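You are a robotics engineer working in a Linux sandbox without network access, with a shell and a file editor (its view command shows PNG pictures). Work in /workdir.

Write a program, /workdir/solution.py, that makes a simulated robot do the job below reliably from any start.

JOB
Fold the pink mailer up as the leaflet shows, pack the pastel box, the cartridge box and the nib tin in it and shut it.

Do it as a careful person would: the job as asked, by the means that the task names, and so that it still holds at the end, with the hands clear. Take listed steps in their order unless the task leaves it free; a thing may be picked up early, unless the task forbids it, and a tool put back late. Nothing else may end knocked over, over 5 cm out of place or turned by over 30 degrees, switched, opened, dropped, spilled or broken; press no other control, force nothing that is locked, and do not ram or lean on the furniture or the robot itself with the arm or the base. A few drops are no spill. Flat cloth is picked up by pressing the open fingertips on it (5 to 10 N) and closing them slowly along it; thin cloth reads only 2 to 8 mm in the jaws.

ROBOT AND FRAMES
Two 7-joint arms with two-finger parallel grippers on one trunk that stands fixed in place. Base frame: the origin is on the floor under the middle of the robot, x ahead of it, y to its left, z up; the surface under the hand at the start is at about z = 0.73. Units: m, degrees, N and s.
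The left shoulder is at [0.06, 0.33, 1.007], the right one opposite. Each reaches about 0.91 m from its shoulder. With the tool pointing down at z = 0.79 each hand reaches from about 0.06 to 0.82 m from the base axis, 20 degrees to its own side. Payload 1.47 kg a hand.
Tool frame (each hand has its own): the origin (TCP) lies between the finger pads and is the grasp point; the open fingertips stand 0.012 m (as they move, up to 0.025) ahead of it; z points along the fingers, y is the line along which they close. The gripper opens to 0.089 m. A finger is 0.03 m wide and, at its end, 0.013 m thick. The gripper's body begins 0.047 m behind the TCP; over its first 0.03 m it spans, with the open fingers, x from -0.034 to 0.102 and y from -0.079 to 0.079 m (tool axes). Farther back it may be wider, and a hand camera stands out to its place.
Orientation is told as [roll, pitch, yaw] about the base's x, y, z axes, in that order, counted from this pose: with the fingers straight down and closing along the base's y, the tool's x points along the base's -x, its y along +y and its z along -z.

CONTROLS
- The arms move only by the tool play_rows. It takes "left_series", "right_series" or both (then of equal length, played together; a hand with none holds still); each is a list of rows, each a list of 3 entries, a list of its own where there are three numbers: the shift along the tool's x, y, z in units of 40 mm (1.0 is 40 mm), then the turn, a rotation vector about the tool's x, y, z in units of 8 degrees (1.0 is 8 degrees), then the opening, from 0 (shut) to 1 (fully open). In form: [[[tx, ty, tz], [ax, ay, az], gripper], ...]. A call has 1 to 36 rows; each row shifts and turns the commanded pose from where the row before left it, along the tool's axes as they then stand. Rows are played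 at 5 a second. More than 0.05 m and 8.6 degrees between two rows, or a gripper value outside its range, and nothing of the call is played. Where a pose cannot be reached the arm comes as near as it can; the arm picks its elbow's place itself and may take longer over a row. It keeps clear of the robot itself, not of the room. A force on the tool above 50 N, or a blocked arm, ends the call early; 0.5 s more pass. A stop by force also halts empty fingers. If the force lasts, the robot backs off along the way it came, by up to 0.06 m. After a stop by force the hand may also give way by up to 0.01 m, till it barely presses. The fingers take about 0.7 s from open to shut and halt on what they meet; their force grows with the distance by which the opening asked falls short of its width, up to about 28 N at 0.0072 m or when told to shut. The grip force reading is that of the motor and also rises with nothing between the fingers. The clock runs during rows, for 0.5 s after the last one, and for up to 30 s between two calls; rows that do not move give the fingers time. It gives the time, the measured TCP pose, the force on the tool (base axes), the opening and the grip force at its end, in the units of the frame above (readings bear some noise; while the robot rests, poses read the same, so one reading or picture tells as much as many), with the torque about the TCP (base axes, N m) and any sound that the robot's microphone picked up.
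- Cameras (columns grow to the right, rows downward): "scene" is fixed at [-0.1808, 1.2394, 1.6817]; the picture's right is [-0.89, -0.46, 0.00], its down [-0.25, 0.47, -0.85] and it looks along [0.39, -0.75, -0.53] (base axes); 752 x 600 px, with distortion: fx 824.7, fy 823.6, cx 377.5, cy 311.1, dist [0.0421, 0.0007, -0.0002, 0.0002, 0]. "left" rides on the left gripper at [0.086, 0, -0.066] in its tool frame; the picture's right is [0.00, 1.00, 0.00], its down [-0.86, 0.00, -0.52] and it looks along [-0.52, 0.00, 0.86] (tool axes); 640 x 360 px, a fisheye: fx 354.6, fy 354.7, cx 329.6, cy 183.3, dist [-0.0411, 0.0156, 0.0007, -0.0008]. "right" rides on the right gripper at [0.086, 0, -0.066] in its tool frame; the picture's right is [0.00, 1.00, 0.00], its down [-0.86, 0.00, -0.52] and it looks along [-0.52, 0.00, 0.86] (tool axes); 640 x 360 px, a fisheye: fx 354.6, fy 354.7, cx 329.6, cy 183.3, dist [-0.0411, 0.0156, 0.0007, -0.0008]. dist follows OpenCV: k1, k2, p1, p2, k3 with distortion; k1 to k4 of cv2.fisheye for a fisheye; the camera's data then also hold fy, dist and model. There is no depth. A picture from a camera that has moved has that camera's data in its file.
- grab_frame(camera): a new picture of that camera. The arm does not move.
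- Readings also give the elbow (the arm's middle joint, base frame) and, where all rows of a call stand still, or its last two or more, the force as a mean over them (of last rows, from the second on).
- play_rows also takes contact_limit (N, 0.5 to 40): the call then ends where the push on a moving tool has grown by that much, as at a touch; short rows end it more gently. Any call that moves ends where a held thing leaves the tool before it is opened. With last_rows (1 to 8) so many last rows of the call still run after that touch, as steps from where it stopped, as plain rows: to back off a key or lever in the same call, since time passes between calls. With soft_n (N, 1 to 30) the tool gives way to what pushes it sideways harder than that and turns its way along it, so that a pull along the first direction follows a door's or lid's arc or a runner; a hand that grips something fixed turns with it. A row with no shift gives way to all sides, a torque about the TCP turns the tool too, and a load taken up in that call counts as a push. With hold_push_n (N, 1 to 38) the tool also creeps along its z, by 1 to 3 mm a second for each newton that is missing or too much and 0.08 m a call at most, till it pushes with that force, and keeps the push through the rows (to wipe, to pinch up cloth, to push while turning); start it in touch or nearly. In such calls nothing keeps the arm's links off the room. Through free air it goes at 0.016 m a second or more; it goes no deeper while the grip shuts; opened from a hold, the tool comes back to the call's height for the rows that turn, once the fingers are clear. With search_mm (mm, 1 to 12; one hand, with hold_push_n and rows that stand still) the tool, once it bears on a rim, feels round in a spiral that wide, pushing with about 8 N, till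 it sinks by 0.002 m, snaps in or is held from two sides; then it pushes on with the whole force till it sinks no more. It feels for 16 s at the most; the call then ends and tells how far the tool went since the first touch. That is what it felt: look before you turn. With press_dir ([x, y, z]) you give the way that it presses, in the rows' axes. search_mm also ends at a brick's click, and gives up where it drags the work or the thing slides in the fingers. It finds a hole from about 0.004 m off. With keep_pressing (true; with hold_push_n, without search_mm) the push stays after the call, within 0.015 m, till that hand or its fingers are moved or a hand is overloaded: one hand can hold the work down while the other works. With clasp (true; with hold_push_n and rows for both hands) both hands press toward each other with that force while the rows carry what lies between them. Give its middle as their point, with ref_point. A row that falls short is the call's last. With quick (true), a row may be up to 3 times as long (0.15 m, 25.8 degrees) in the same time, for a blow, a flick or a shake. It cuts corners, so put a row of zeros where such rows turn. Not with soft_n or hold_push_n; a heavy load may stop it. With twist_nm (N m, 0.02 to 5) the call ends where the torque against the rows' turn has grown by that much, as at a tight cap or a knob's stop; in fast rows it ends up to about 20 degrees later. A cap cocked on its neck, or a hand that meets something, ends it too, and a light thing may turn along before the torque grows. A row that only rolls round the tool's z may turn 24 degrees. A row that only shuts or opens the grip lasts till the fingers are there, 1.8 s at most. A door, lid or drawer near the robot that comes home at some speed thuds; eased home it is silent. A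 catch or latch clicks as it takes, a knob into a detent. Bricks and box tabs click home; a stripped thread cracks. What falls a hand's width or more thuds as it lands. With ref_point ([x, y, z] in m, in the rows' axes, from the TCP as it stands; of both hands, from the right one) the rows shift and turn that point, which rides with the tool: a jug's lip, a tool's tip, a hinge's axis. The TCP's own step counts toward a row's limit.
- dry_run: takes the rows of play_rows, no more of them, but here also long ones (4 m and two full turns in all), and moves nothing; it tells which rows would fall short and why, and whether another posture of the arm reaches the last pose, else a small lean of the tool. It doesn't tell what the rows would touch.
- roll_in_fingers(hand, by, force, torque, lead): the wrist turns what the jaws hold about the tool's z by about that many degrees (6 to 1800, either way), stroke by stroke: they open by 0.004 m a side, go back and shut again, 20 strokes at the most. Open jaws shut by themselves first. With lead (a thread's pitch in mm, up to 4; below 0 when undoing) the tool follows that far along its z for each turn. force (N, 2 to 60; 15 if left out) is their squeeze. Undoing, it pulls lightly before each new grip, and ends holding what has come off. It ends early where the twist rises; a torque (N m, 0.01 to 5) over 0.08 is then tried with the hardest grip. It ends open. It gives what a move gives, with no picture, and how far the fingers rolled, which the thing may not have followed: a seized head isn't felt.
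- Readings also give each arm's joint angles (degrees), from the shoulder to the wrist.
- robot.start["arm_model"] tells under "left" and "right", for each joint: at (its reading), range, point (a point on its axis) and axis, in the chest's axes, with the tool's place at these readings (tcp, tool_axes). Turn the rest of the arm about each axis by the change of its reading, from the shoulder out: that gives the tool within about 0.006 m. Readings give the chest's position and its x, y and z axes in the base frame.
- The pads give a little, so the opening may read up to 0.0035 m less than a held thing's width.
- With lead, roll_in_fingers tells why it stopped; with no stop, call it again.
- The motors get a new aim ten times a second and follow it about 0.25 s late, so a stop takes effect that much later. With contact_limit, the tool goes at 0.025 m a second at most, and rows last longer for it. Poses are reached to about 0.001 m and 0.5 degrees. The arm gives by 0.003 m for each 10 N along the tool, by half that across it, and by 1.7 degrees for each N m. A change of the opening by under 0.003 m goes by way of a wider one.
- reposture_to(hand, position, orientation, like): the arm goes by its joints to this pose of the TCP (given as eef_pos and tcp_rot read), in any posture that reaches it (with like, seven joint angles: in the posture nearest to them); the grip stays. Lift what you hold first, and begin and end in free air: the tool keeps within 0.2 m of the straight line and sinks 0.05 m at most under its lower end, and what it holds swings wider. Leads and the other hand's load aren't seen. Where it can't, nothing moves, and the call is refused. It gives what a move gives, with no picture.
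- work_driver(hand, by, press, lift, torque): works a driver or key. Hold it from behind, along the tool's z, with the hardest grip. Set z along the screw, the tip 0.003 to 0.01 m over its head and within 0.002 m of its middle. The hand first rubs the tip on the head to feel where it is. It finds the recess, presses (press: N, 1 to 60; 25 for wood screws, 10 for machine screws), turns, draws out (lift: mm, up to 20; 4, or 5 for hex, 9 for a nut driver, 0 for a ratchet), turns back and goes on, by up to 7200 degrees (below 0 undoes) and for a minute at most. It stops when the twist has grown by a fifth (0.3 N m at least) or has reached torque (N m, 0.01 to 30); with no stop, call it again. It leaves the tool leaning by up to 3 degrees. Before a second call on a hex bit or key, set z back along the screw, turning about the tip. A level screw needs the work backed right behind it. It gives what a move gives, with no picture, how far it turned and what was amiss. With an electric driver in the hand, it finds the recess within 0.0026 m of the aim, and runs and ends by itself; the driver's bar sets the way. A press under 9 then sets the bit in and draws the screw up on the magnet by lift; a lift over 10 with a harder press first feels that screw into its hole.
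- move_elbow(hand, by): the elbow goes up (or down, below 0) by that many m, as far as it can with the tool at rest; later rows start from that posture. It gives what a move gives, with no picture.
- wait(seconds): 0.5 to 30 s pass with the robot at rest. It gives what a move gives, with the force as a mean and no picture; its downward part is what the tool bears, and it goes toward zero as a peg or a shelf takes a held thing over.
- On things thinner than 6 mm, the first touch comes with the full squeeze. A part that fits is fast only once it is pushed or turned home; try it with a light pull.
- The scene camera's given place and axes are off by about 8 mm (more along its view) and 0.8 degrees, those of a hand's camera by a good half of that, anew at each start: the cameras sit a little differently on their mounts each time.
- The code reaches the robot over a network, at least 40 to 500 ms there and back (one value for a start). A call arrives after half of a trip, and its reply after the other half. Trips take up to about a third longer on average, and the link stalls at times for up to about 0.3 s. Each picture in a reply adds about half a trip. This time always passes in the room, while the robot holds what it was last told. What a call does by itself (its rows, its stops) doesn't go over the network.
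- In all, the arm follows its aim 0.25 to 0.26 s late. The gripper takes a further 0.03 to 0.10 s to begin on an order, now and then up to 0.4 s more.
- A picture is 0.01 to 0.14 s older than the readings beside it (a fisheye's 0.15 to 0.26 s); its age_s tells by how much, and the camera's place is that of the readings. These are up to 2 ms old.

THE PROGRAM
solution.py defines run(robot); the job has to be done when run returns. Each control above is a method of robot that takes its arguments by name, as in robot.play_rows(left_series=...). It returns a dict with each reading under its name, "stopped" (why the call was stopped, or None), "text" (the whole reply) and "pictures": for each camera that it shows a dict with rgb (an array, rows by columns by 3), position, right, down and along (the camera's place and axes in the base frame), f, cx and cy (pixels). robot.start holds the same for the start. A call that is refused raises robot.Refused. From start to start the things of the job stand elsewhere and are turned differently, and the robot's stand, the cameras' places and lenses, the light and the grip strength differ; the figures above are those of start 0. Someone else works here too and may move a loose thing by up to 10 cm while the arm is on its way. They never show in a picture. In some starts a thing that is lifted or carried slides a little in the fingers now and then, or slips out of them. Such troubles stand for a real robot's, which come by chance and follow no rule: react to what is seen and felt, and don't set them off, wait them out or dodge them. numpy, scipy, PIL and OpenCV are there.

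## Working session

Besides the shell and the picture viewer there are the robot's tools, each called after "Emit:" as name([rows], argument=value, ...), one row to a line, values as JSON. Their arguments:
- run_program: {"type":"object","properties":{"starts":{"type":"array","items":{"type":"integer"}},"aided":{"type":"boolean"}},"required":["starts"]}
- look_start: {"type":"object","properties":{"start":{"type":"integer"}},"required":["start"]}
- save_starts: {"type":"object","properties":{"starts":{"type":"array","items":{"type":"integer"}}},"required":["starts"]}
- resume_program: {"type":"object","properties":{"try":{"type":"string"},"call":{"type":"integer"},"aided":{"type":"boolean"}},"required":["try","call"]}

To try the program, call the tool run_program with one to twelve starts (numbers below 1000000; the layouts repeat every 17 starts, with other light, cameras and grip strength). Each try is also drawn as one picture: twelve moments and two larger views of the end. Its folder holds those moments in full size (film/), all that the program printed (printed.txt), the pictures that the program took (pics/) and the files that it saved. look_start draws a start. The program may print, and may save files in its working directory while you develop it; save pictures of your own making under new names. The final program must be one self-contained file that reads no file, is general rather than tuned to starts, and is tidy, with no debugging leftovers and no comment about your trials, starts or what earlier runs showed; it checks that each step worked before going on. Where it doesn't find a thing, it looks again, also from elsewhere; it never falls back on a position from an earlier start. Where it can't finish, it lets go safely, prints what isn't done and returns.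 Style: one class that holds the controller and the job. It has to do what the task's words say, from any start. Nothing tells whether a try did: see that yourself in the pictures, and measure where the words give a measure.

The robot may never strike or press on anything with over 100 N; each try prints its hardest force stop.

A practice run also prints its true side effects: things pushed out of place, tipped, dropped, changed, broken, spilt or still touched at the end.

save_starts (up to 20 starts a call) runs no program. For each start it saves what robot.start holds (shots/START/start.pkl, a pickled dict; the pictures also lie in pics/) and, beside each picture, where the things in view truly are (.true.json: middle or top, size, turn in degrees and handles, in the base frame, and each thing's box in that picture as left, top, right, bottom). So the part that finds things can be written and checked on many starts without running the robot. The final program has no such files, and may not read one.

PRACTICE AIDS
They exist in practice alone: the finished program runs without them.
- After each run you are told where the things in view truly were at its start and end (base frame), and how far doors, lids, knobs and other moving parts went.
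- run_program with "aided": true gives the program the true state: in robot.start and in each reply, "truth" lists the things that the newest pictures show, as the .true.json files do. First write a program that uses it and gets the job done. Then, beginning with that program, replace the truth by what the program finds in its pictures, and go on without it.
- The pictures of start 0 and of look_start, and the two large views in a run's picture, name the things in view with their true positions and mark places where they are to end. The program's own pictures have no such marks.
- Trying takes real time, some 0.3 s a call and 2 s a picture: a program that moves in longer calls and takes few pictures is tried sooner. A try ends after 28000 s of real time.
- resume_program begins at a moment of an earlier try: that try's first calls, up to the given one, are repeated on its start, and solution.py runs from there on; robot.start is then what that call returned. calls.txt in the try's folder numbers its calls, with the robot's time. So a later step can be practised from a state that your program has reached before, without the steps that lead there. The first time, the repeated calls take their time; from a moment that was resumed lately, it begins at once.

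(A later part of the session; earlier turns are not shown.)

View /workdir/v/b.png

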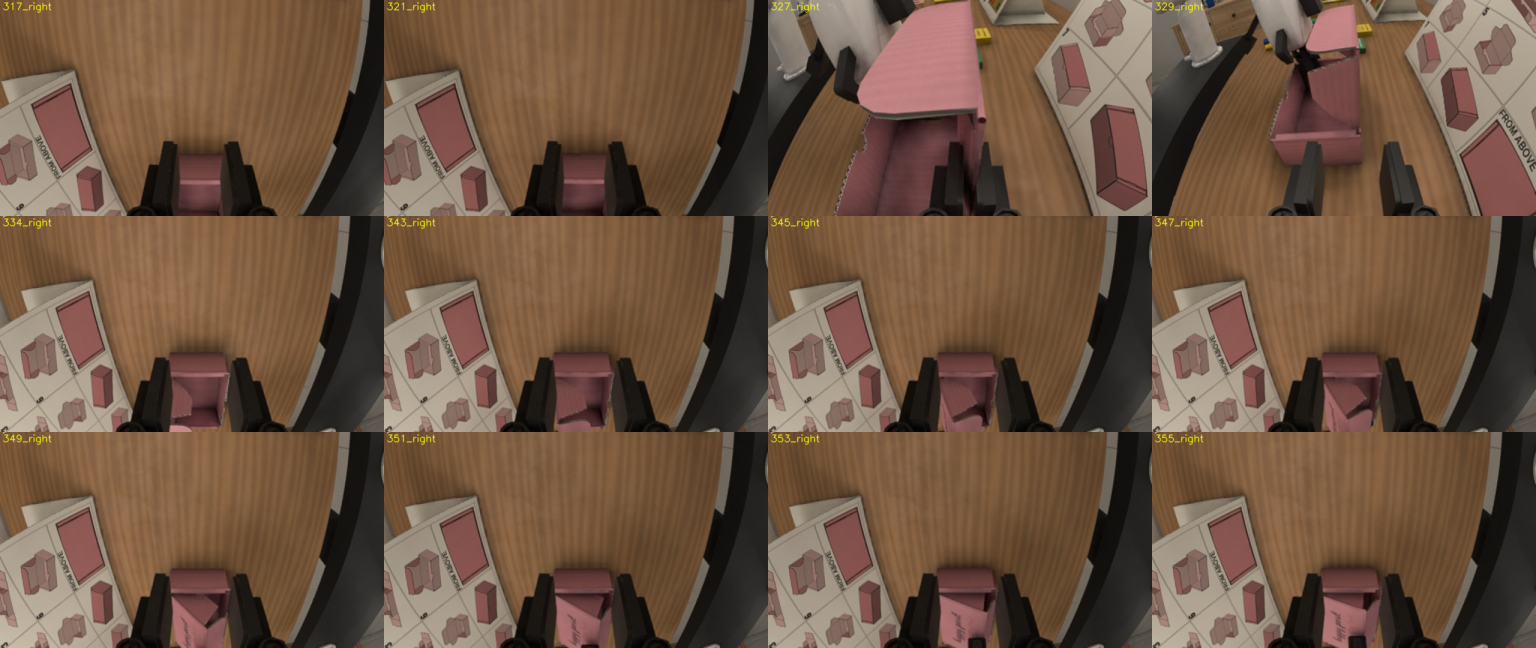

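```bash
cd /workdir && cat job.py
```

```text
import re
from collections import namedtuple

import numpy as np
from scipy.spatial.transform import Rotation

Pose = namedtuple('Pose', 'p R gap step', defaults=(25,))
Frame = namedtuple('Frame', 'origin axes')

HANDS = ('left', 'right')
OTHER = {'left': 'right', 'right': 'left'}
SIDE = {'left': -1, 'right': 1}
SHOULDER = {'left': np.array([60., 330., 0.]), 'right': np.array([60., -330., 0.])}
UP = np.array([0., 0., 1.])
TOOL_DOWN = np.diag([-1., 1., -1.])
OPEN = 88.8
CARD = 2.6

# The flat blank in mm: x to its right side, y toward its lid, from the middle of its floor.
HALF_OUTLINE = [(85, -104), (85, -102), (106, -100.5), (130, -85), (130, -51), (143, -50), (150, -46.5), (203.5, -43),
                (203.5, 43), (150, 46.5), (143, 50), (130, 51), (130, 85), (106, 100.5), (85, 103), (77.3, 107),
                (92, 110), (107, 124), (123.5, 148), (123.5, 177), (77.3, 192), (73, 198.5), (73, 228), (67, 242),
                (53, 248)]
OUTLINE = np.array(HALF_OUTLINE + [(-x, y) for x, y in HALF_OUTLINE[::-1]])
# Where a finger can push the blank: x, y, the middle heading of the push and how far it may stray from that.
PINS = [(145, 57.3, 225, 45), (145, -57.3, 135, 45), (112, 108, 182, 42), (92.3, 198.8, 216, 36), (183, 51.5, 266, 10),
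        (183, -51.5, 94, 10), (45, -110.8, 90, 10), (30, 254.8, 270, 10), (218.5, 28, 180, 10), (218.5, -28, 180, 10)]
BALANCE = 49j
GYRATION = 122
CELL = 4
MAP_CORNER = 100 - 800j
MAP_SHAPE = (250, 400)


def vec(*values):
    return np.array(values, float)


def cos(angle):
    return np.cos(np.radians(angle))


def sin(angle):
    return np.sin(np.radians(angle))


def heading(angle):
    return vec(cos(angle), sin(angle), 0)


def azimuth(v):
    return np.degrees(np.arctan2(v[1], v[0]))


def wrap(angle):
    return (angle + 180) % 360 - 180


def turn(axis, angle):
    return Rotation.from_rotvec(np.asarray(axis, float) * angle, degrees=True).as_matrix()


def rotvec(R):
    return Rotation.from_matrix(R).as_rotvec(degrees=True)


def ahead(gap):
    """How far the fingertips stand ahead of the TCP at this opening."""
    return np.sqrt(55 ** 2 - (gap / 2 - 8.9) ** 2) - 29.85


def tip(pose):
    return pose.p + pose.R[:, 2] * ahead(pose.gap)


def shifted(pose, by, step=25):
    return Pose(pose.p + by, pose.R, pose.gap, step)


def point(frame, *local):
    return frame.origin + frame.axes @ vec(*local)


def inner(frame, x, y, angle):
    """A frame that stands at (x, y) of another, turned by the angle."""
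    return Frame(point(frame, x, y, 0), frame.axes @ turn(UP, angle))


def stance(frame, spot, camera, lean=(0, 0), gap=0, part=(0, 0), step=25):
    """The pose that puts a part of the fingertips (an offset from their middle) on a spot of the frame.

    camera is the heading of the camera's side, lean how far the wrist leans toward the frame's x and y.
    """
    side, up = frame.axes @ heading(camera), frame.axes[:, 2]
    tilt = turn(np.cross(up, frame.axes @ vec(*lean, 0)), 1)
    R = tilt @ np.stack([side, np.cross(side, up), -up], 1)
    return Pose(point(frame, *spot) - tilt @ frame.axes @ vec(*part, 0) - R[:, 2] * ahead(gap), R, gap, step)


def swung(pose, hinge, angle, step=25):
    """The pose carried round a crease: the frame's y axis, turning from its x toward its z."""
    spin, pivot = turn(np.cross(hinge.axes[:, 0], hinge.axes[:, 2]), angle), point(hinge, 0, 0, CARD / 2)
    return Pose(pivot + spin @ (pose.p - pivot), spin @ pose.R, pose.gap, step)


def on_flap(angle, length, depth):
    """Where an upright finger's inner edge stands to hold a flap at this angle, reaching so deep past its end."""
    reach = (length * cos(angle), length * sin(angle) - depth) if angle < 90 else \
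        ((length - depth) * cos(angle), (length - depth) * sin(angle))
    return reach[0] + CARD / 2 * sin(angle), 0, reach[1] + CARD / 2 * (1 - cos(angle))


def along_outline(corners, spacing):
    """Evenly spaced points round a polygon, as complex numbers."""
    ring = np.r_[corners, corners[:1]] @ (1, 1j)
    run = np.r_[0, np.cumsum(abs(np.diff(ring)))]
    return np.interp(np.arange(0, run[-1], spacing), run, ring)


def pushes():
    """Each push of the blank: the finger's spot, its way in, the push's direction and the blank's turn per mm."""
    found = []
    for x, y, middle, spread in PINS:
        for angle in np.linspace(middle - spread, middle + spread, 2 * (spread // 10) + 1):
            push = np.array([complex(x, y), complex(cos(middle), sin(middle)), complex(cos(angle), sin(angle))])
            found += [push, -push.conj()]
    spot, inward, direction = np.array(found).T
    return spot, inward, direction, ((spot - BALANCE).conj() * direction).imag / GYRATION ** 2


def pushed(middle, yaw, direction, curve, length):
    """Where a push leaves the blank's middle of balance, and its yaw in radians."""
    swing = curve * length
    return middle + direction * np.exp(1j * (yaw + swing / 2)) * length * np.sinc(swing / 2 / np.pi), yaw + swing


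class MailerJob:
    def __init__(self, robot):
        self.robot = robot
        self.reply = robot.start
        self.aim = {hand: self.measured(hand) for hand in HANDS}
        self.table = Frame(vec(0, 0, 730), np.eye(3))
        self.box = None
        self.lid_lean = 7

    # Controller

    def measured(self, hand):
        R = Rotation.from_euler('xyz', self.reply[hand + '_tcp_rot'], degrees=True).as_matrix() @ TOOL_DOWN
        return Pose(1000 * vec(*self.reply[hand + '_eef_pos']), R, 1000 * self.reply[hand + '_finger_gap'])

    def force(self, hand):
        return vec(*self.reply.get(hand + '_mean force', self.reply[hand + '_contact_force']))

    def route(self, hand, poses, swing=6):
        """One pose a row, from the present aim through the given poses."""
        path = [self.aim[hand]]
        for goal in poses:
            start = path[-1]
            spin = rotvec(start.R.T @ goal.R)
            rows = max(np.linalg.norm(goal.p - start.p) / goal.step, np.linalg.norm(spin) / swing)
            rows = max(1, int(np.ceil(rows - 1e-3)))
            path += [Pose(start.p + (goal.p - start.p) * k / rows, start.R @ turn(spin, k / rows), goal.gap, goal.step)
                     for k in range(1, rows + 1)]
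        return path[1:]

    def rows(self, hand, path):
        return [[(a.R.T @ (b.p - a.p) / 40).tolist(), (rotvec(a.R.T @ b.R) / 8).tolist(),
                 float(np.clip(b.gap / OPEN, 0, 1))] for a, b in zip([self.aim[hand]] + path, path)]

    def send(self, hand, path, **options):
        """Plays the rows; gives why they ended early, if they did."""
        self.reply = self.robot.play_rows(**{hand + '_series': self.rows(hand, path)}, **options)
        stopped = self.reply['stopped']
        if stopped:
            self.aim[OTHER[hand]] = self.measured(OTHER[hand])._replace(gap=self.aim[OTHER[hand]].gap)
        if stopped or 'short by' in self.reply['text']:
            self.aim[hand] = self.measured(hand)._replace(gap=path[-1].gap)
            return stopped or 'out of reach'
        self.aim[hand] = path[-1]
        return None

    def move(self, hand, *poses, swing=6, rest=0, **options):
        """Moves through the poses; gives None, or why the hand did not get there.

        Card that slides off a finger ends a call and slackens both hands, so then both take up their aims again.
        """
        path = self.route(hand, poses, swing)
        path += [path[-1]] * rest
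        for _ in range(12):
            holding = self.aim[OTHER[hand]]
            trouble = self.send(hand, path[:36], **options)
            row = re.search(r'row (\d+).*left the tool', self.reply['text'])
            if row:
                self.send(OTHER[hand], self.route(OTHER[hand], [holding._replace(step=5)]))
                path = self.route(hand, path[min(int(row[1]), len(path)) - 1:], swing)
            elif trouble or len(path) <= 36:
                return trouble
            else:
                path = path[36:]
        return 'stopped again and again'

    def home(self, hand, pose):
        """Goes to a pose in free air by the joints, in the arm's natural posture."""
        outward = azimuth(pose.p - SHOULDER[hand])
        like = [SIDE[hand] * outward, 10, 0, 120, 0, 50, -SIDE[hand] * wrap(azimuth(pose.R[:, 0]) - outward)]
        angles = Rotation.from_matrix(pose.R @ TOOL_DOWN).as_euler('xyz', degrees=True)
        self.reply = self.robot.reposture_to(hand=hand, position=(pose.p / 1000).tolist(),
                                             orientation=angles.tolist(), like=like)
        self.aim[hand] = pose._replace(gap=self.aim[hand].gap)

    def upright(self, pose, height):
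        axis = np.cross(pose.R[:, 2], -UP)
        R = turn(axis / max(np.linalg.norm(axis), 1e-9), np.degrees(np.arccos(min(1, -pose.R[2, 2])))) @ pose.R
        spot = tip(pose)
        spot[2] = max(spot[2], self.table.origin[2] + height)
        return Pose(spot + UP * ahead(pose.gap), R, pose.gap, 50)

    def fly(self, hand, goal, height, later=0):
        """Rises to the height, turns the way that the wrist allows, crosses over and eases down to the goal."""
        a, b = self.upright(self.aim[hand], height), self.upright(goal, height)
        out_a, out_b = azimuth(a.p - SHOULDER[hand]), azimuth(b.p - SHOULDER[hand])
        twist = -SIDE[hand] * self.reply[hand + '_joint angles'][6]
        twist += wrap(azimuth(a.R[:, 0]) - out_a - twist)
        spin = wrap(azimuth(b.R[:, 0]) + later - out_b) - later - twist + wrap(out_b - out_a)
        rows = int(max(1, np.ceil(abs(spin) / 22), np.ceil(np.linalg.norm(b.p - a.p) / 50)))
        across = [Pose(a.p + (b.p - a.p) * k / rows, turn(UP, spin * k / rows) @ a.R, goal.gap, 50)
                  for k in range(1, rows + 1)]
        drop = tip(b)[2] - tip(goal)[2]
        down = [shifted(goal, UP * rise, 45) for rise in (drop, 70, 40, 20, 7, 0) if rise <= drop + 1e-6]
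        return self.move(hand, a, a, *across, *down, swing=22.5, quick=True)

    def land(self, hand, pose, sink):
        """The poses that set the fingers down gently and push them in by sink, without a sideways thrust."""
        back = heading(azimuth(SHOULDER[hand] - pose.p))
        return [shifted(pose, 5 * UP, 8), shifted(pose, -2 * UP, 2), shifted(pose, (0.3 * back - UP) * sink, 2.5)]

    def hold(self, hand, pose, height, push=28):
        """Pins the card to the table with the shut fingers."""
        self.fly(hand, shifted(pose, 20 * UP), height)
        self.move(hand, *self.land(hand, pose, 5), rest=1)
        for _ in range(2):
            felt = self.force(hand)
            more = vec(felt[0] / 4, felt[1] / 4, (felt[2] - push) / 3)
            self.move(hand, shifted(self.aim[hand], np.clip(more, -6, 6), 2.5), rest=1)

    def press(self, hand, toward, newtons, give=0.4, most=12):
        """Moves on toward something till it pushes back with this force; tells whether it does."""
        for _ in range(6):
            missing = newtons + self.force(hand) @ toward
            if abs(missing) < max(1, 0.2 * newtons):
                return True
            more = np.clip(missing * give, -3, min(3, most))
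            most -= more
            if abs(more) < 0.2 or self.move(hand, shifted(self.aim[hand], toward * more, 1.5), rest=2):
                break
        return False

    def settle(self, hand, pose, within=0.8):
        """Creeps till the hand truly stands at the pose, whatever load and friction hold it off."""
        for _ in range(6):
            miss = pose.p - self.measured(hand).p
            if abs(miss).max() < within or self.move(hand, shifted(self.aim[hand], 0.8 * miss, 3), rest=1):
                break

    # Carrying the things

    def grip_pose(self, frame, width, camera, clear=3):
        return stance(frame, (0, 0, clear), camera, gap=width)

    def pick(self, hand, frame, size, camera):
        pose = self.grip_pose(frame, size[1], camera)._replace(gap=min(OPEN, size[1] + 32))
        self.fly(hand, shifted(pose, 10 * UP), 100)
        self.move(hand, pose._replace(step=6), pose._replace(gap=size[1] + 8), pose._replace(gap=size[1] - 12), rest=3)
        return abs(self.measured(hand).gap - size[1]) < 6

    def put(self, hand, frame, size, camera, height=100):
        pose = self.grip_pose(frame, size[1], camera, 3.5)._replace(gap=size[1] - 12)
        self.fly(hand, shifted(pose, 10 * UP), height)
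        loose = pose._replace(gap=size[1] + 8)
        self.move(hand, pose._replace(step=4), loose, loose, shifted(loose, 30 * UP, 15))

    # Placing the blank

    def clearance(self, spots):
        """How far spots of the table (complex numbers) are from things that must not be touched."""
        cells = (spots - MAP_CORNER) / CELL
        return self.room[np.clip(cells.real.astype(int), 0, MAP_SHAPE[0] - 1),
                         np.clip(cells.imag.astype(int), 0, MAP_SHAPE[1] - 1)]

    def misplacement(self, middle, yaw):
        return np.hypot(abs(middle - self.site), 200 * np.angle(np.exp(1j * (yaw + np.pi / 2))))

    def balance(self):
        return complex(*point(self.box, 0, BALANCE.imag, 0)[:2]), np.radians(azimuth(self.box.axes[:, 0]))

    def plan_push(self):
        """The first push (hand, number, length) of a short series that brings the blank to the work site."""
        spot, inward, direction, curve = (v[None, :, None] for v in pushes())
        lengths = vec(0, 8, 16, 28, 44, 62, 82, 104, 128, 154, 182)
        rim = along_outline(OUTLINE, 24) - BALANCE
        middle, yaw = (np.array([v]) for v in self.balance())
        first, best = None, (np.inf, None)
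        for depth in range(1, 8):
            middles, yaws = pushed(middle[:, None, None], yaw[:, None, None], direction, curve, lengths)
            spin = np.exp(1j * yaws)
            finger = middles + spin * (spot - BALANCE - 14 * inward * (lengths == 0))
            room = self.clearance(middles[..., None] + spin[..., None] * rim).min(-1)
            free = (room >= np.minimum(room[..., :1], 14)) & (middles.real > self.edge + 70)
            free &= (self.clearance(finger) > 30) & (finger.real > max(self.edge, 240))
            reach = [abs(finger - complex(*SHOULDER[hand][:2])) for hand in HANDS]
            able = [np.logical_and.accumulate(free & (r > 240) & (r < 700), -1) for r in reach]
            cost = np.where((able[0] | able[1]) & (lengths > 0), self.misplacement(middles, yaws), np.inf).ravel()
            order = np.argsort(cost)[:np.isfinite(cost).sum()]
            if not len(order):
                break
            middles, yaws = middles.ravel()[order], yaws.ravel()[order]
            grain = max(6, min(30, cost[order[0]] / 4))
            cells = np.round(np.c_[middles.real, middles.imag, 150 * yaws] / grain)
            keep = np.sort(np.unique(cells, axis=0, return_index=True)[1])[:70]
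            parent, number, length = np.unravel_index(order[keep], finger.shape)
            if first is None:
                left = able[0] & (~able[1] | (reach[0] < reach[1]))
< truncated lines 325-377 >
...f.note(hand, Frame(pose.p, np.c_[outward, np.cross(UP, outward), UP]), 'preload')
        return (self.aim[hand].p - pose.p) @ outward, (self.aim[hand].p - pose.p)[2]

    def pin_floor(self, hand, y=-8, forward=0, x=45, lean=24):
        self.hold(hand, stance(self.half(hand), (x, y, CARD), 0, (lean, -forward), 12), 110)

    def let_go(self, hand):
        """Takes a pinning finger off the card and the hand out of the way."""
        pose = self.measured(hand)._replace(gap=self.aim[hand].gap)
        self.move(hand, shifted(pose, 3 * UP, 4), shifted(pose, 70 * UP))
        self.aside(hand)

    def aside(self, hand):
        self.fly(hand, stance(self.half(hand), (240, 0, 170), 0, gap=self.aim[hand].gap), 110)

    def raise_front(self, hand):
        hinge = inner(self.half(hand), 30, -49, -90)

        def pad(angle, depth, length=55):
            lean = np.interp(angle, (20, 70), (8, 3))
            x, _, z = on_flap(angle, length, depth)
            return stance(hinge, (x, 0, z), 90, (lean, 0), OPEN, (OPEN / 2, 0), 14)
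        short, _ = self.meet_edge(hand, pad(0, 6), hinge.axes[:, 0], 5, 100, False)
        self.move(hand, *(pad(angle, 7, 55 + short) for angle in (3, 8, 15, 23, 32)), pad(45, 7, 55 + short / 2),
                  pad(58, 7), pad(70, 8), pad(80, 10), *(pad(angle, 11) for angle in range(90, 151, 10)),
                  shifted(pad(150, 11), hinge.axes @ vec(-2, 0, -5), 4), rest=2)
        self.note(hand, hinge, 'deep'); self.locate(hand, False)
        self.move(hand, *(pad(angle, 11) for angle in (140, 120, 100, 80)), pad(65, 5), shifted(pad(65, 0), 30 * UP))

    def pinch_ear(self, hand):
        """Lifts a back ear by its edge and takes it between the fingers; gives the grip's pose."""
        hinge = inner(self.half(hand), 85, 71, 0)

        def pad(angle, depth, gap=56, back=0, length=45):
            return stance(hinge, on_flap(angle, length, depth), 90, (gap / 16, back), gap, (gap / 2, 0), 14)
        short, low = self.meet_edge(hand, pad(0, CARD / 2), hinge.axes[:, 0], 7, 100)
        self.move(hand, *(pad(angle, CARD / 2 - low, length=45 + short) for angle in (1, 3, 6, 10, 15, 20, 26, 32, 39, 46)),
                  pad(58, 3, length=45 + short / 2), pad(70, 4), pad(80, 12), pad(88, 22, back=15), pad(88, 26, back=30))
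        grip = stance(hinge, (0, 0, 20), 90, (0, 30))
        self.move(hand, *(pad(88, 26, gap, 30) for gap in (40, 25, 12)), grip, rest=4)
        self.note(hand, hinge, 'grip')
        return grip

    def crank_back(self, hand, grip):
        """Folds the back wall well past square by its ear, which is swung out of the floor's way meanwhile."""
        hinge, crease = inner(self.half(hand), 85, 71, 0), inner(self.half(hand), 85, 49, 90)

        def through(*stops):
            wall, ear = np.array(stops).T
            marks = np.r_[0, np.cumsum(np.hypot(np.diff(wall), np.diff(ear)))]
            steps = np.linspace(0, marks[-1], int(marks[-1] // 7) + 2)[1:]
            return [swung(swung(grip, hinge, np.interp(step, marks, ear) - 90), crease, np.interp(step, marks, wall))
                    for step in steps]
        self.move(hand, *through((0, 90), (45, 90), (70, 50), (85, 0), (100, -22), (125, -32), (157, -37)), swing=7.5, rest=1)
        self.note(hand, crease, 'deep'); self.locate(hand, False)
        self.move(hand, *through((157, -37), (125, -30), (106, -12)), swing=7.5)
        loose = self.aim[hand]._replace(gap=30)
        clear = shifted(loose, -50 * loose.R[:, 2])
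        self.move(hand, loose, loose, loose, clear, shifted(clear, self.half(hand).axes @ vec(70, 0, 190), 45))
        self.home(hand, stance(self.half(hand), (250, 0, 230), 0, gap=30))

    def slide_box(self, hand, goal):
        """Drags the box by its front wall to another place."""
        def grip(frame, gap, z=22):
            return stance(frame, (30 * SIDE[hand], -49, z), 90 - 90 * SIDE[hand], gap=gap, step=14)
        self.fly(hand, shifted(grip(self.box, 50, 70), -6 * self.box.axes[:, 1]), 110)
        self.move(hand, grip(self.box, 50), grip(self.box, 20), grip(self.box, 0), rest=4)
        self.note(hand, self.box, 'grip')
        self.move(hand, grip(goal, 0), rest=2)
        self.move(hand, grip(goal, 44), grip(goal, 44), grip(goal, 44), grip(goal, 44, 90))
        self.box = goal

    def fold_back_ear(self, hand):
        """Swings a back ear in till it nearly lies on its wall."""
        def finger(x, y, z=15):
            return stance(self.half(hand), (x + 14, y, z), 0, (24, np.interp(y, (34, 60), (-12, 0))), step=14)
        self.fly(hand, finger(150, 76, 24), 110)
        sweep = [finger(*stop) for stop in ((118, 76), (118, 58), (114, 42), (105, 31), (93, 23), (80, 18), (68, 21), (59, 28), (55, 34))]
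        self.move(hand, *sweep, rest=2)
        self.note(hand, self.half(hand), 'ear'); self.locate(hand, False)
        self.move(hand, finger(62, 18), finger(80, 8), finger(110, 8), finger(140, 0, 30))

    def fold_front_ear(self, hand):
        """Swings a front ear in with one finger, while the other backs its wall."""
        half = self.half(hand)

        def jaws(x, inside, outside, z=22):
            return stance(half, (85 + x, -49 - (inside + outside) / 2, z), 0, gap=outside - inside, step=14)
        self.fly(hand, jaws(33, 47, 97, 50), 100)
        self.move(hand, *(jaws(*stop) for stop in ((33, 47, 97), (33, 5, 55), (31, -12, 38), (22, -24, 26), (5, -27, 23),
                                                   (-10, -24, 10), (-20, -17, 3), (-24, -10, 1))), rest=3)
        self.note(hand, half, 'ear'); self.locate(hand, False)
        self.move(hand, *(jaws(*stop) for stop in ((-20, -19, 1), (-8, -26, 1), (8, -28, 2), (25, -28, 6), (50, -28, 10))))

    def raise_side(self, hand):
        """Stands the inner wall up by its edge, then lifts the outer wall by the fold between the two."""
        half = self.half(hand)
        top, foot, inward = inner(half, 146.5, -5, 0), inner(half, 88, -5, 0), -half.axes[:, 0]
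        arc = (1, 3, 6, 10, 15, 20, 26, 32, 39, 46)

        def finger(hinge, spot, lean=0, step=12):
            return stance(hinge, spot, 0, (lean, 0), 0, (-15, 0), step)
        short, low = self.meet_edge(hand, finger(top, on_flap(0, 59, CARD / 2)), -inward, 9, 110)
        self.move(hand, *(finger(top, on_flap(angle, 59 + short, CARD / 2 - low)) for angle in arc),
                  *(finger(top, on_flap(*stop)) for stop in ((58, 56, 4), (70, 57, 14), (80, 57, 30))),
                  finger(foot, (68, 0, 8)), finger(foot, (68, 0, low + 1), step=2.5), finger(foot, (59, 0, low + 1), step=3), rest=1)
        self.note(hand, foot, 'stood'); self.locate(hand, False)
        self.press(hand, inward, 10, 0.45, 6)
        self.note(hand, foot, 'bitten')
        reach = (foot.origin - tip(self.aim[hand])) @ inward - 15
        self.move(hand, *(finger(foot, on_flap(angle, reach, CARD / 2 - low)) for angle in arc),
                  *(finger(foot, on_flap(*stop)) for stop in ((56, 55, 4), (66, 56, 7), (76, 56, 10), (84, 56, 12))), rest=1)
        self.note(hand, foot, 'up'); self.locate(hand, False)
        self.move(hand, finger(half, (165, -5, 42), step=20), finger(half, (215, -15, 110), step=40))

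    def clamp_ears(self, hand):
        """Pinches both ears of a side, which holds the box with its front and back walls nearly upright.

        Each wall is first swung square by its ear and let go, so that both spring back to the same lean.
        """
        half = self.half(hand)

        def jaws(y, z, gap, step=14):
            return stance(half, (86, y, z), -90, (0, -6 - 0.3 * y), gap, step=step)
        self.fly(hand, shifted(jaws(20, 100, 34), 110 * half.axes[:, 0]), 110)
        self.move(hand, jaws(16, 75, 34, 35), jaws(16, 40, 34))
        for wall, swing in ((1, 18), (-1, 10)):
            crease = inner(half, 86, 49 * wall, 90 * wall)
            start, end = (swung(jaws(20 * wall, 22, 0), crease, angle) for angle in (-swing, 0))
            self.move(hand, start._replace(gap=22), start._replace(gap=12), *[start] * 3, end, end, *[end._replace(gap=16)] * 3)
            self.note(hand, half, 'swung'); self.locate(hand, False)
        self.move(hand, jaws(0, 23, 16), jaws(0, 23, 0), rest=3)
        self.note(hand, half, 'both'); self.locate(hand, False)
        grip = self.measured(hand)
        self.move(hand, shifted(self.aim[hand], -8 * UP, 2), rest=2)
        for _ in range(4):
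            self.note(hand, half, 'down')
            missing = 4.5 - (grip.p - self.measured(hand).p)[2]
            if missing < 0.8:
                break
            self.move(hand, shifted(self.aim[hand], -UP * min(3, missing), 2), rest=2)
        self.move(hand, shifted(self.measured(hand)._replace(gap=0), -4 * UP, 3), rest=1)
        self.note(hand, half, 'held'); self.locate(hand, False)

    def unclamp(self, hand):
        pose = self.measured(hand)._replace(gap=24)
        self.move(hand, pose._replace(gap=0, step=4), pose, pose, pose, shifted(pose, 70 * UP),
                  shifted(pose, self.half(hand).axes @ vec(110, 0, 100), 40))
        self.aside(hand)

    def jaws(self, hand, x, y, z, gap, lean=0, step=10):
        """The slanted jaws over a side wall, told by the inner fingertip."""
        half = self.half(hand)
        pose = stance(half, (x, y, z), 90, (0, -np.interp(lean, (0, 20), (42, 36))), gap, (-gap / 2, 0))
        return swung(pose, Frame(point(half, x, y, z), half.axes), -lean, step)

    def astride(self, hand, z, gap, step=10):
        return self.jaws(hand, 85.5 - gap / 2, 28, z, gap, step=step)

    def roll_side(self, hand):
        """Sweeps the inner wall over with one finger, while the other comes down behind the outer wall."""
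        self.fly(hand, self.jaws(hand, 180, 4, 76, 54, 32), 110)
        sweep = ((140, 4, 76, 54, 32), (112, 4, 84, 54, 32), (68, 4, 86, 54, 32), (53, 4, 72, 50, 22), (50, 6, 56, 45, 10),
                 (51, 12, 46, 40))
        self.move(hand, *(self.jaws(hand, *stop) for stop in sweep), rest=1)
        self.note(hand, self.half(hand), 'rolled'); self.locate(hand, False)

    def latch_side(self, hand):
        """Squeezes both walls upright, then presses on the fold with the palm till the tab snaps into its slot."""
        half = self.half(hand)
        self.move(hand, *(self.jaws(hand, 91 - gap, 28, 29, gap) for gap in (29, 24, 20, 16)), self.astride(hand, 29, 11),
                  self.astride(hand, 29, 2), rest=3)
        self.note(hand, half, 'squeezed'); self.locate(hand, False)
        self.move(hand, *[self.astride(hand, 29, 8.5)] * 3)
        for z in (13, 10, 7, 4, 2):
            self.move(hand, self.jaws(hand, 80, 28, z, 8.5, step=2.5), rest=1)
            self.note(hand, half, 'pressed'); self.locate(hand, False)
            if 'click' in self.reply['text'] or self.force(hand)[2] > 36:
                break
        self.move(hand, self.astride(hand, 22, 24), self.astride(hand, 30, 24), self.jaws(hand, 74, -10, 105, 24, step=25),
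                  self.jaws(hand, 180, -20, 200, 24, step=45))
        self.home(hand, stance(half, (250, 0, 230), 0, gap=24))

    def hold_side(self, hand):
        """Holds the box by a finished side wall."""
        def jaws(z, gap, step=14):
            return stance(self.half(hand), (84.5, -22, z), -90, (0, -14), gap, step=step)
        self.fly(hand, shifted(jaws(100, 34), 110 * self.half(hand).axes[:, 0]), 110)
        self.move(hand, jaws(80, 34, 35), jaws(30, 34), jaws(30, 20), jaws(30, 0), rest=3)
        self.move(hand, jaws(28, 0, 2))
        self.note(hand, self.half(hand), 'holding')

    def lid(self, hand):
        """The frame of the standing lid: z runs up from the foot of the back wall, y points out of its back."""
        half = self.half(hand)
        return Frame(point(half, 0, 49, CARD / 2), half.axes @ turn((1, 0, 0), -self.lid_lean))

    def from_side(self, hand, camera):
        """Lays the tool over, beside the lid."""
        self.home(hand, stance(self.half(hand), (240, 40, 230), camera))
        self.move(hand, stance(self.lid(hand), (170, 0, 180), camera, (78, 0), 44), swing=12, quick=True)

    def fold_tuck(self, hand):
        """Rolls the tuck flap over by its side edge, then squeezes it flat against the lid."""
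        lid = self.lid(hand)
        crease = Frame(point(lid, 0, CARD / 2, 149.5), lid.axes[:, [2, 0, 1]] * (1, 1, -1))

        def jaws(x, out, gap, angle):
            return swung(stance(lid, (x, 0, 149.5 + out), 0, (78, 0), gap), crease, angle)

        def vee(x, angle, slack=0):
            roll = np.interp(angle, (65, 90, 125), (38, 20, 0))
            end = 47 * vec(-sin(angle), max(cos(angle), -0.6)) + slack * vec(-cos(roll), sin(roll))
            gap = (1.3 + slack + 15 * sin(roll) - end[0]) / cos(roll)
            y, z = end + gap / 2 * vec(cos(roll), -sin(roll))
            return shifted(jaws(x, 0, gap, -roll), lid.axes @ vec(0, y, z))
        self.move(hand, jaws(54, 27, 44, 0), jaws(54, 27, 20, 0), jaws(54, 27, 0, 0), rest=3)
        self.note(hand, lid, 'pinched'); self.locate(hand, False)
        self.move(hand, *(jaws(54, 27, 0, angle) for angle in range(7, 120, 7)), swing=7.5, rest=1)
        self.note(hand, lid, 'rolled'); self.locate(hand, False)
        self.move(hand, *(jaws(54, 27, 0, angle) for angle in (110, 100)), *[jaws(54, 27, 24, 90)] * 2, jaws(135, 27, 24, 75), swing=7.5)
        self.move(hand, vee(135, 60, 6), swing=15, quick=True, rest=1); self.locate(hand, False)
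        self.move(hand, vee(56, 60, 6), *(vee(56, angle) for angle in (65, 75, 85, 95, 105, 115, 125, 135, 145, 155, 165)), rest=1)
        self.note(hand, lid, 'vee'); self.locate(hand, False)
        self.move(hand, shifted(jaws(56, -28, 0, 0), -1.3 * lid.axes[:, 1]), rest=3)
        self.note(hand, lid, 'flat'); self.locate(hand, False)
        self.move(hand, *(vee(56, angle, 2) for angle in (160, 140, 120)), vee(150, 120, 2))

    def fold_wing(self, hand):
        """Sweeps a wing round with the front finger, then squeezes it flat against the lid."""
        lid = self.lid(hand)

        def jaws(x, y, gap=0, z=96):
            return stance(lid, (77.3 + x, y + 7 + gap / 2, z), 180, (78, 0), gap, step=10)
        self.move(hand, jaws(90, 10)._replace(step=25), jaws(34, 10)._replace(step=25))
        self.move(hand, *(jaws(*stop) for stop in ((33, -15), (29, -35), (20, -40), (10, -40), (8, -40, 20), (8, -40, 38), (-8, -40, 38),
                                                   (-22, -34, 30), (-30, -26, 21), (-30, -16, 10), (-30, -8.3))), rest=3)
        self.note(hand, lid, 'flat'); self.locate(hand, False)
        self.move(hand, jaws(-28, -24, 20), jaws(-10, -36, 32), jaws(30, -36, 32), jaws(90, -36, 32, 130)._replace(step=25))

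    def stand_up(self, hand):
        self.move(hand, stance(self.lid(hand), (190, 0, 200), 180, (78, 0), self.aim[hand].gap))
        self.home(hand, stance(self.half(hand), (250, 0, 230), 0))

    def note(self, hand, frame, tag):
        pass
```

```bash
cd /workdir && cat dev.py && cat solution.py && grep wait runs/095_start0/calls.txt; cat cam.py; cat mont.py
```

```text
import os,pickle,importlib
from job import *
np.set_printoptions(precision=1,suppress=True,linewidth=200)
PIV={'front wall':(0,-49),'back wall':(0,49),'right outer wall':(88,0),'left outer wall':(-88,0)}
FLATPIV={'lid':((0,104),['back wall']),'tuck flap':((0,198.5),['back wall','lid']),'right inner wall':((150,0),['right outer wall']),'left inner wall':((-150,0),['left outer wall'])}
class Dev(MailerJob):
    def __init__(s,robot):
        if 'left_eef_pos' not in robot.start: robot.start=robot.wait(seconds=0.5)
        super().__init__(robot)
        best=None
        for f in os.listdir('/workdir/aims'):
            if not f.startswith('j'): continue
            v=np.array(f[1:-4].split('_'),float)
            d=np.abs(v[1:]-s.key()[1:]).max()+abs(v[0]-s.key()[0])*0.3
            if d<3 and (best is None or d<best[0]): best=(d,f)
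        if best and s.reply['time']>0:
            s.__dict__.update(pickle.load(open('/workdir/aims/'+best[1],'rb'))); print('restored %.1f'%best[0])
    def key(s): return np.r_[s.reply['time'],[1000*v for h in HANDS for v in s.reply[h+'_eef_pos']]]
    def save(s):
        pickle.dump({k:v for k,v in s.__dict__.items() if k not in('robot','reply','truth')},open('/workdir/aims/j'+'_'.join('%.1f'%v for v in s.key())+'.pkl','wb'))
    def mark(s,tag):
        s.reply=s.robot.wait(seconds=0.5); s.save(); print('MARK',tag,s.reply['time'])
    def log(s,h,trouble=None):
        notes=' '.join(l for l in s.reply['text'].split('\n') if l and not l.startswith(('time','left_','right_','chest','left joints','right joints','stops so far')))
        if trouble or 'sound' in notes or 'click' in notes: print('  !',h,s.reply['time'],notes[:170])
        m=s.measured(h); c=s.aim[h]
        open('log.txt','a').write(f'{h[0]} t={s.reply["time"]} aim={c.p} err={m.p-c.p} F={s.force(h)} gap={m.gap:.1f} q={[round(v) for v in s.reply[h+"_joint angles"]]} el={1000*vec(*s.reply[h+"_elbow"])} | {s.measured(OTHER[h]).p} {s.force(OTHER[h])} {notes[:150]}\n')
    def send(s,h,path,**kw):
        t=super().send(h,path,**kw); s.log(h,t)
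        if t and 'left the tool' not in t and not kw.get('contact_limit'): s.locate(h); s.locate(); raise SystemExit
        return t
    def home(s,h,p): super().home(h,p); s.log(h)
    def note(s,h,F,tag):
        m=s.measured(h); print('  ',tag,h[0],'tip',(tip(m)-F.origin)@F.axes,'err',(m.p-s.aim[h].p)@F.axes,'gap %.1f/%.0f'%(m.gap,s.reply[h+'_finger_force']),'F',s.force(h)@F.axes)
    def locate(s,cam='scene',use=True):
        q=s.robot.grab_frame(camera=cam); 'heard' in q['text'] and print('  ! frame',q['text'][q['text'].index('heard'):][:30]); t=s.truth={t['name'].replace('pink mailer ',''):t for t in q.get('truth',[])}
        m=t.get('pink mailer'); ang=' '.join('%s=%d'%(''.join(w[0] for w in k.split()),round(v['now'])) for k,v in sorted(t.items()) if 'now' in v and abs(v['now'])>1.5)
        if not m: print('   unseen',ang); return
        A=[(0,0)];Bp=[m['centre'][:2]]
        for k,v in PIV.items():
            if k in t: A.append(v); Bp.append(t[k]['pivot'][:2])
        for k,(v,pre) in FLATPIV.items():
            if k in t and all(p in t and abs(t[p]['now'])<4 for p in pre): A.append(v); Bp.append(t[k]['pivot'][:2])
        A=np.array(A,float); Bp=1000*np.array(Bp); a=A-A.mean(0); b=Bp-Bp.mean(0)
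        y0=np.radians(m['yaw']); W=2*60**2
        yaw=np.degrees(np.arctan2((a[:,0]*b[:,1]-a[:,1]*b[:,0]).sum()+W*np.sin(y0),(a*b).sum()+W*np.cos(y0)))
        o=Bp.mean(0)-turn(UP,yaw)[:2,:2]@A.mean(0)
        for k in ('lid','right lid wing','left lid wing','tuck flap'):
            if k in t and 'back wall' not in t:
                v=(1000*vec(*t[k]['centre'])-vec(*o,731.3))@turn(UP,yaw); ang+=' (bw~%.0f)'%np.degrees(np.arctan2(v[2],v[1]-49)); break
        print('   at',o,'%.1f'%yaw,'tilt',m['tilt'],'t=%.0f'%s.reply['time'],ang)
        if use: s.box=Frame(vec(*o,730),turn(UP,yaw))
    def truthmap(s,edge=230):
        import cv2
        occ=np.zeros(MAP_SHAPE,np.uint8); X,Y=np.meshgrid(MAP_CORNER.real+CELL*(np.arange(MAP_SHAPE[0])+.5),MAP_CORNER.imag+CELL*(np.arange(MAP_SHAPE[1])+.5),indexing='ij')
        occ[(Y<-350)|(Y>270)|(X>650)]=1
        s.room=cv2.distanceTransform(1-occ,cv2.DIST_L2,5)*CELL; s.edge=edge; s.leaflet=650
    def place(s,site):
        s.truthmap(); s.site=site
        for k in range(8):
            e=s.misplacement(*s.balance())
            if e<14: break
            h,n,L=s.plan_push(); P=[v[n] for v in pushes()]; m,y=pushed(*s.balance(),P[2],P[3],L); o=m-BALANCE*np.exp(1j*y)
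            print('err %.0f push'%e,h,P[0],'%.0f'%np.angle(P[2],True),L,'-> %.0f %.0f %.1f'%(o.real,o.imag,np.degrees(y)))
            s.push_blank(h,n,L); s.park(h); s.locate()
    def park(s,h,height=120):
        s.fly(h,stance(s.table,(380,-300*SIDE[h],200),-90*SIDE[h],gap=s.aim[h].gap),height)
    def restart(s,gap=0):
        for h in HANDS:
            m=s.aim[h]=s.measured(h)
            if tip(m)[2]<900: s.move(h,shifted(m,UP*15,8),shifted(m,UP*(900-tip(m)[2])))
            s.home(h,stance(s.table,(380,-300*SIDE[h],220),-90*SIDE[h]))
        s.locate()
    def item(s,name):
        t=s.truth[name]; return Frame(vec(1000*t['centre'][0],1000*t['centre'][1],730),turn(UP,t['yaw'])),1000*vec(*t['size'])
import sys; sys.path.insert(0,'/workdir')
from dev import *
def run(robot):
    s=Dev(robot); h='left'; s.locate(h); s.lid_lean=6
    s.unclamp('right'); s.stand_up('left'); s.locate('right'); s.hold_side('left'); h='right'; s.locate(h)
    s.from_side(h,180); s.fold_wing(h); s.locate(h,False); s.unclamp('left'); s.stand_up(h); s.locate(h); s.locate(); s.mark('folded')
    h='left'; half=s.half(h)
    def finger(a,pre,step=10): 
        yh=np.interp(a,(-7,5),(55.7,48))
        return stance(half,(0,yh-94.5*sin(a)+np.interp(a,(0,90),(5,18)),57.6+94.5*cos(a)-pre),-90,step=step)
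    s.fly(h,finger(-6,-15),190)
    s.move(h,finger(-6,2,3),rest=1); s.press(h,-UP,8); s.note(h,half,'top'); pre=(finger(-6,0).p-s.aim[h].p)[2]
    for a,k in ((5,1),(15,1),(25,.7),(40,.3),(55,0),(70,0),(80,0),(88,0),(92,0),(96,0)):
        s.move(h,finger(a,pre*k),rest=1); s.note(h,half,'a%d'%a); s.locate('right',False)
    s.locate('scene',False)
    s.move(h,shifted(s.aim[h],20*UP,5),shifted(s.aim[h],100*UP),rest=2); s.locate('right',False); s.locate('scene',False)
33 90.3 s wait
58 147.6 s wait
87 214.4 s wait
114 273.7 s wait
144 336.0 s wait
167 384.0 s wait
182 415.8 s wait
214 484.4 s wait
223 500.9 s wait
238 528.1 s wait
257 553.8 s wait
281 614.9 s wait
import numpy as np, cv2, json
def load(path):
    d=json.load(open(path+'.json')); d['rgb']=cv2.imread(path+'.png')[...,::-1].copy(); return d
def project(c,P):
    P=np.asarray(P,float); A=np.array([c['right'],c['down'],c['along']],float)
    q=(P-np.array(c['position']))@A.T
    k=c['dist']
    if c['model']=='fisheye':
        r=np.hypot(q[...,0],q[...,1])+1e-12; t=np.arctan2(r,q[...,2]); t2=t*t
        s=t*(1+t2*(k[0]+t2*(k[1]+t2*(k[2]+t2*k[3]))))/r
        x,y=q[...,0]*s,q[...,1]*s
    else:
        z=np.maximum(q[...,2],1e-3); a,b=q[...,0]/z,q[...,1]/z; r2=a*a+b*b; s=1+r2*(k[0]+r2*(k[1]+r2*k[4]))
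        x=a*s+2*k[2]*a*b+k[3]*(r2+2*a*a); y=b*s+k[2]*(r2+2*b*b)+2*k[3]*a*b
    return np.stack([c['f']*x+c['cx'],c['fy']*y+c['cy']],-1)
def rect(c,o,ex,ey,xr,yr,res):
    xs=np.arange(xr[0],xr[1],res); ys=np.arange(yr[1],yr[0],-res)
    X,Y=np.meshgrid(xs,ys); P=np.array(o)+X[...,None]*np.array(ex)+Y[...,None]*np.array(ey)
    uv=project(c,P).astype(np.float32)
    return cv2.remap(c['rgb'],uv[...,0],uv[...,1],cv2.INTER_CUBIC)
import sys,glob,cv2,numpy as np
def mont(fs,out='/workdir/v/b.png',cols=2,scale=1.0):
    ims=[cv2.imread(f) for f in fs]
    h=max(i.shape[0] for i in ims); w=max(i.shape[1] for i in ims)
    o=[]
    for f,i in zip(fs,ims):
        c=np.zeros((h,w,3),np.uint8); c[:i.shape[0],:i.shape[1]]=i
        cv2.putText(c,f.split('/')[-1][:-4],(4,16),0,0.55,(0,255,255),1,cv2.LINE_AA); o.append(c)
    while len(o)%cols: o.append(np.zeros((h,w,3),np.uint8))
    m=np.vstack([np.hstack(o[i:i+cols]) for i in range(0,len(o),cols)])
    if scale!=1: m=cv2.resize(m,None,fx=scale,fy=scale,interpolation=cv2.INTER_AREA if scale<1 else cv2.INTER_CUBIC)
    cv2.imwrite(out,m)
if __name__=='__main__':
    run=glob.glob('/workdir/runs/%03d_*'%int(sys.argv[1]))[0]
    pat=sys.argv[2] if len(sys.argv)>2 else '*'
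    fs=sorted(sum([glob.glob(run+'/pics/'+p+'.png') for p in pat.split(',')],[]))
    fs=[f for f in fs if '/000_' not in f or pat!='*']
    mont(fs,cols=int(sys.argv[3]) if len(sys.argv)>3 else 2,scale=float(sys.argv[4]) if len(sys.argv)>4 else 1)
```

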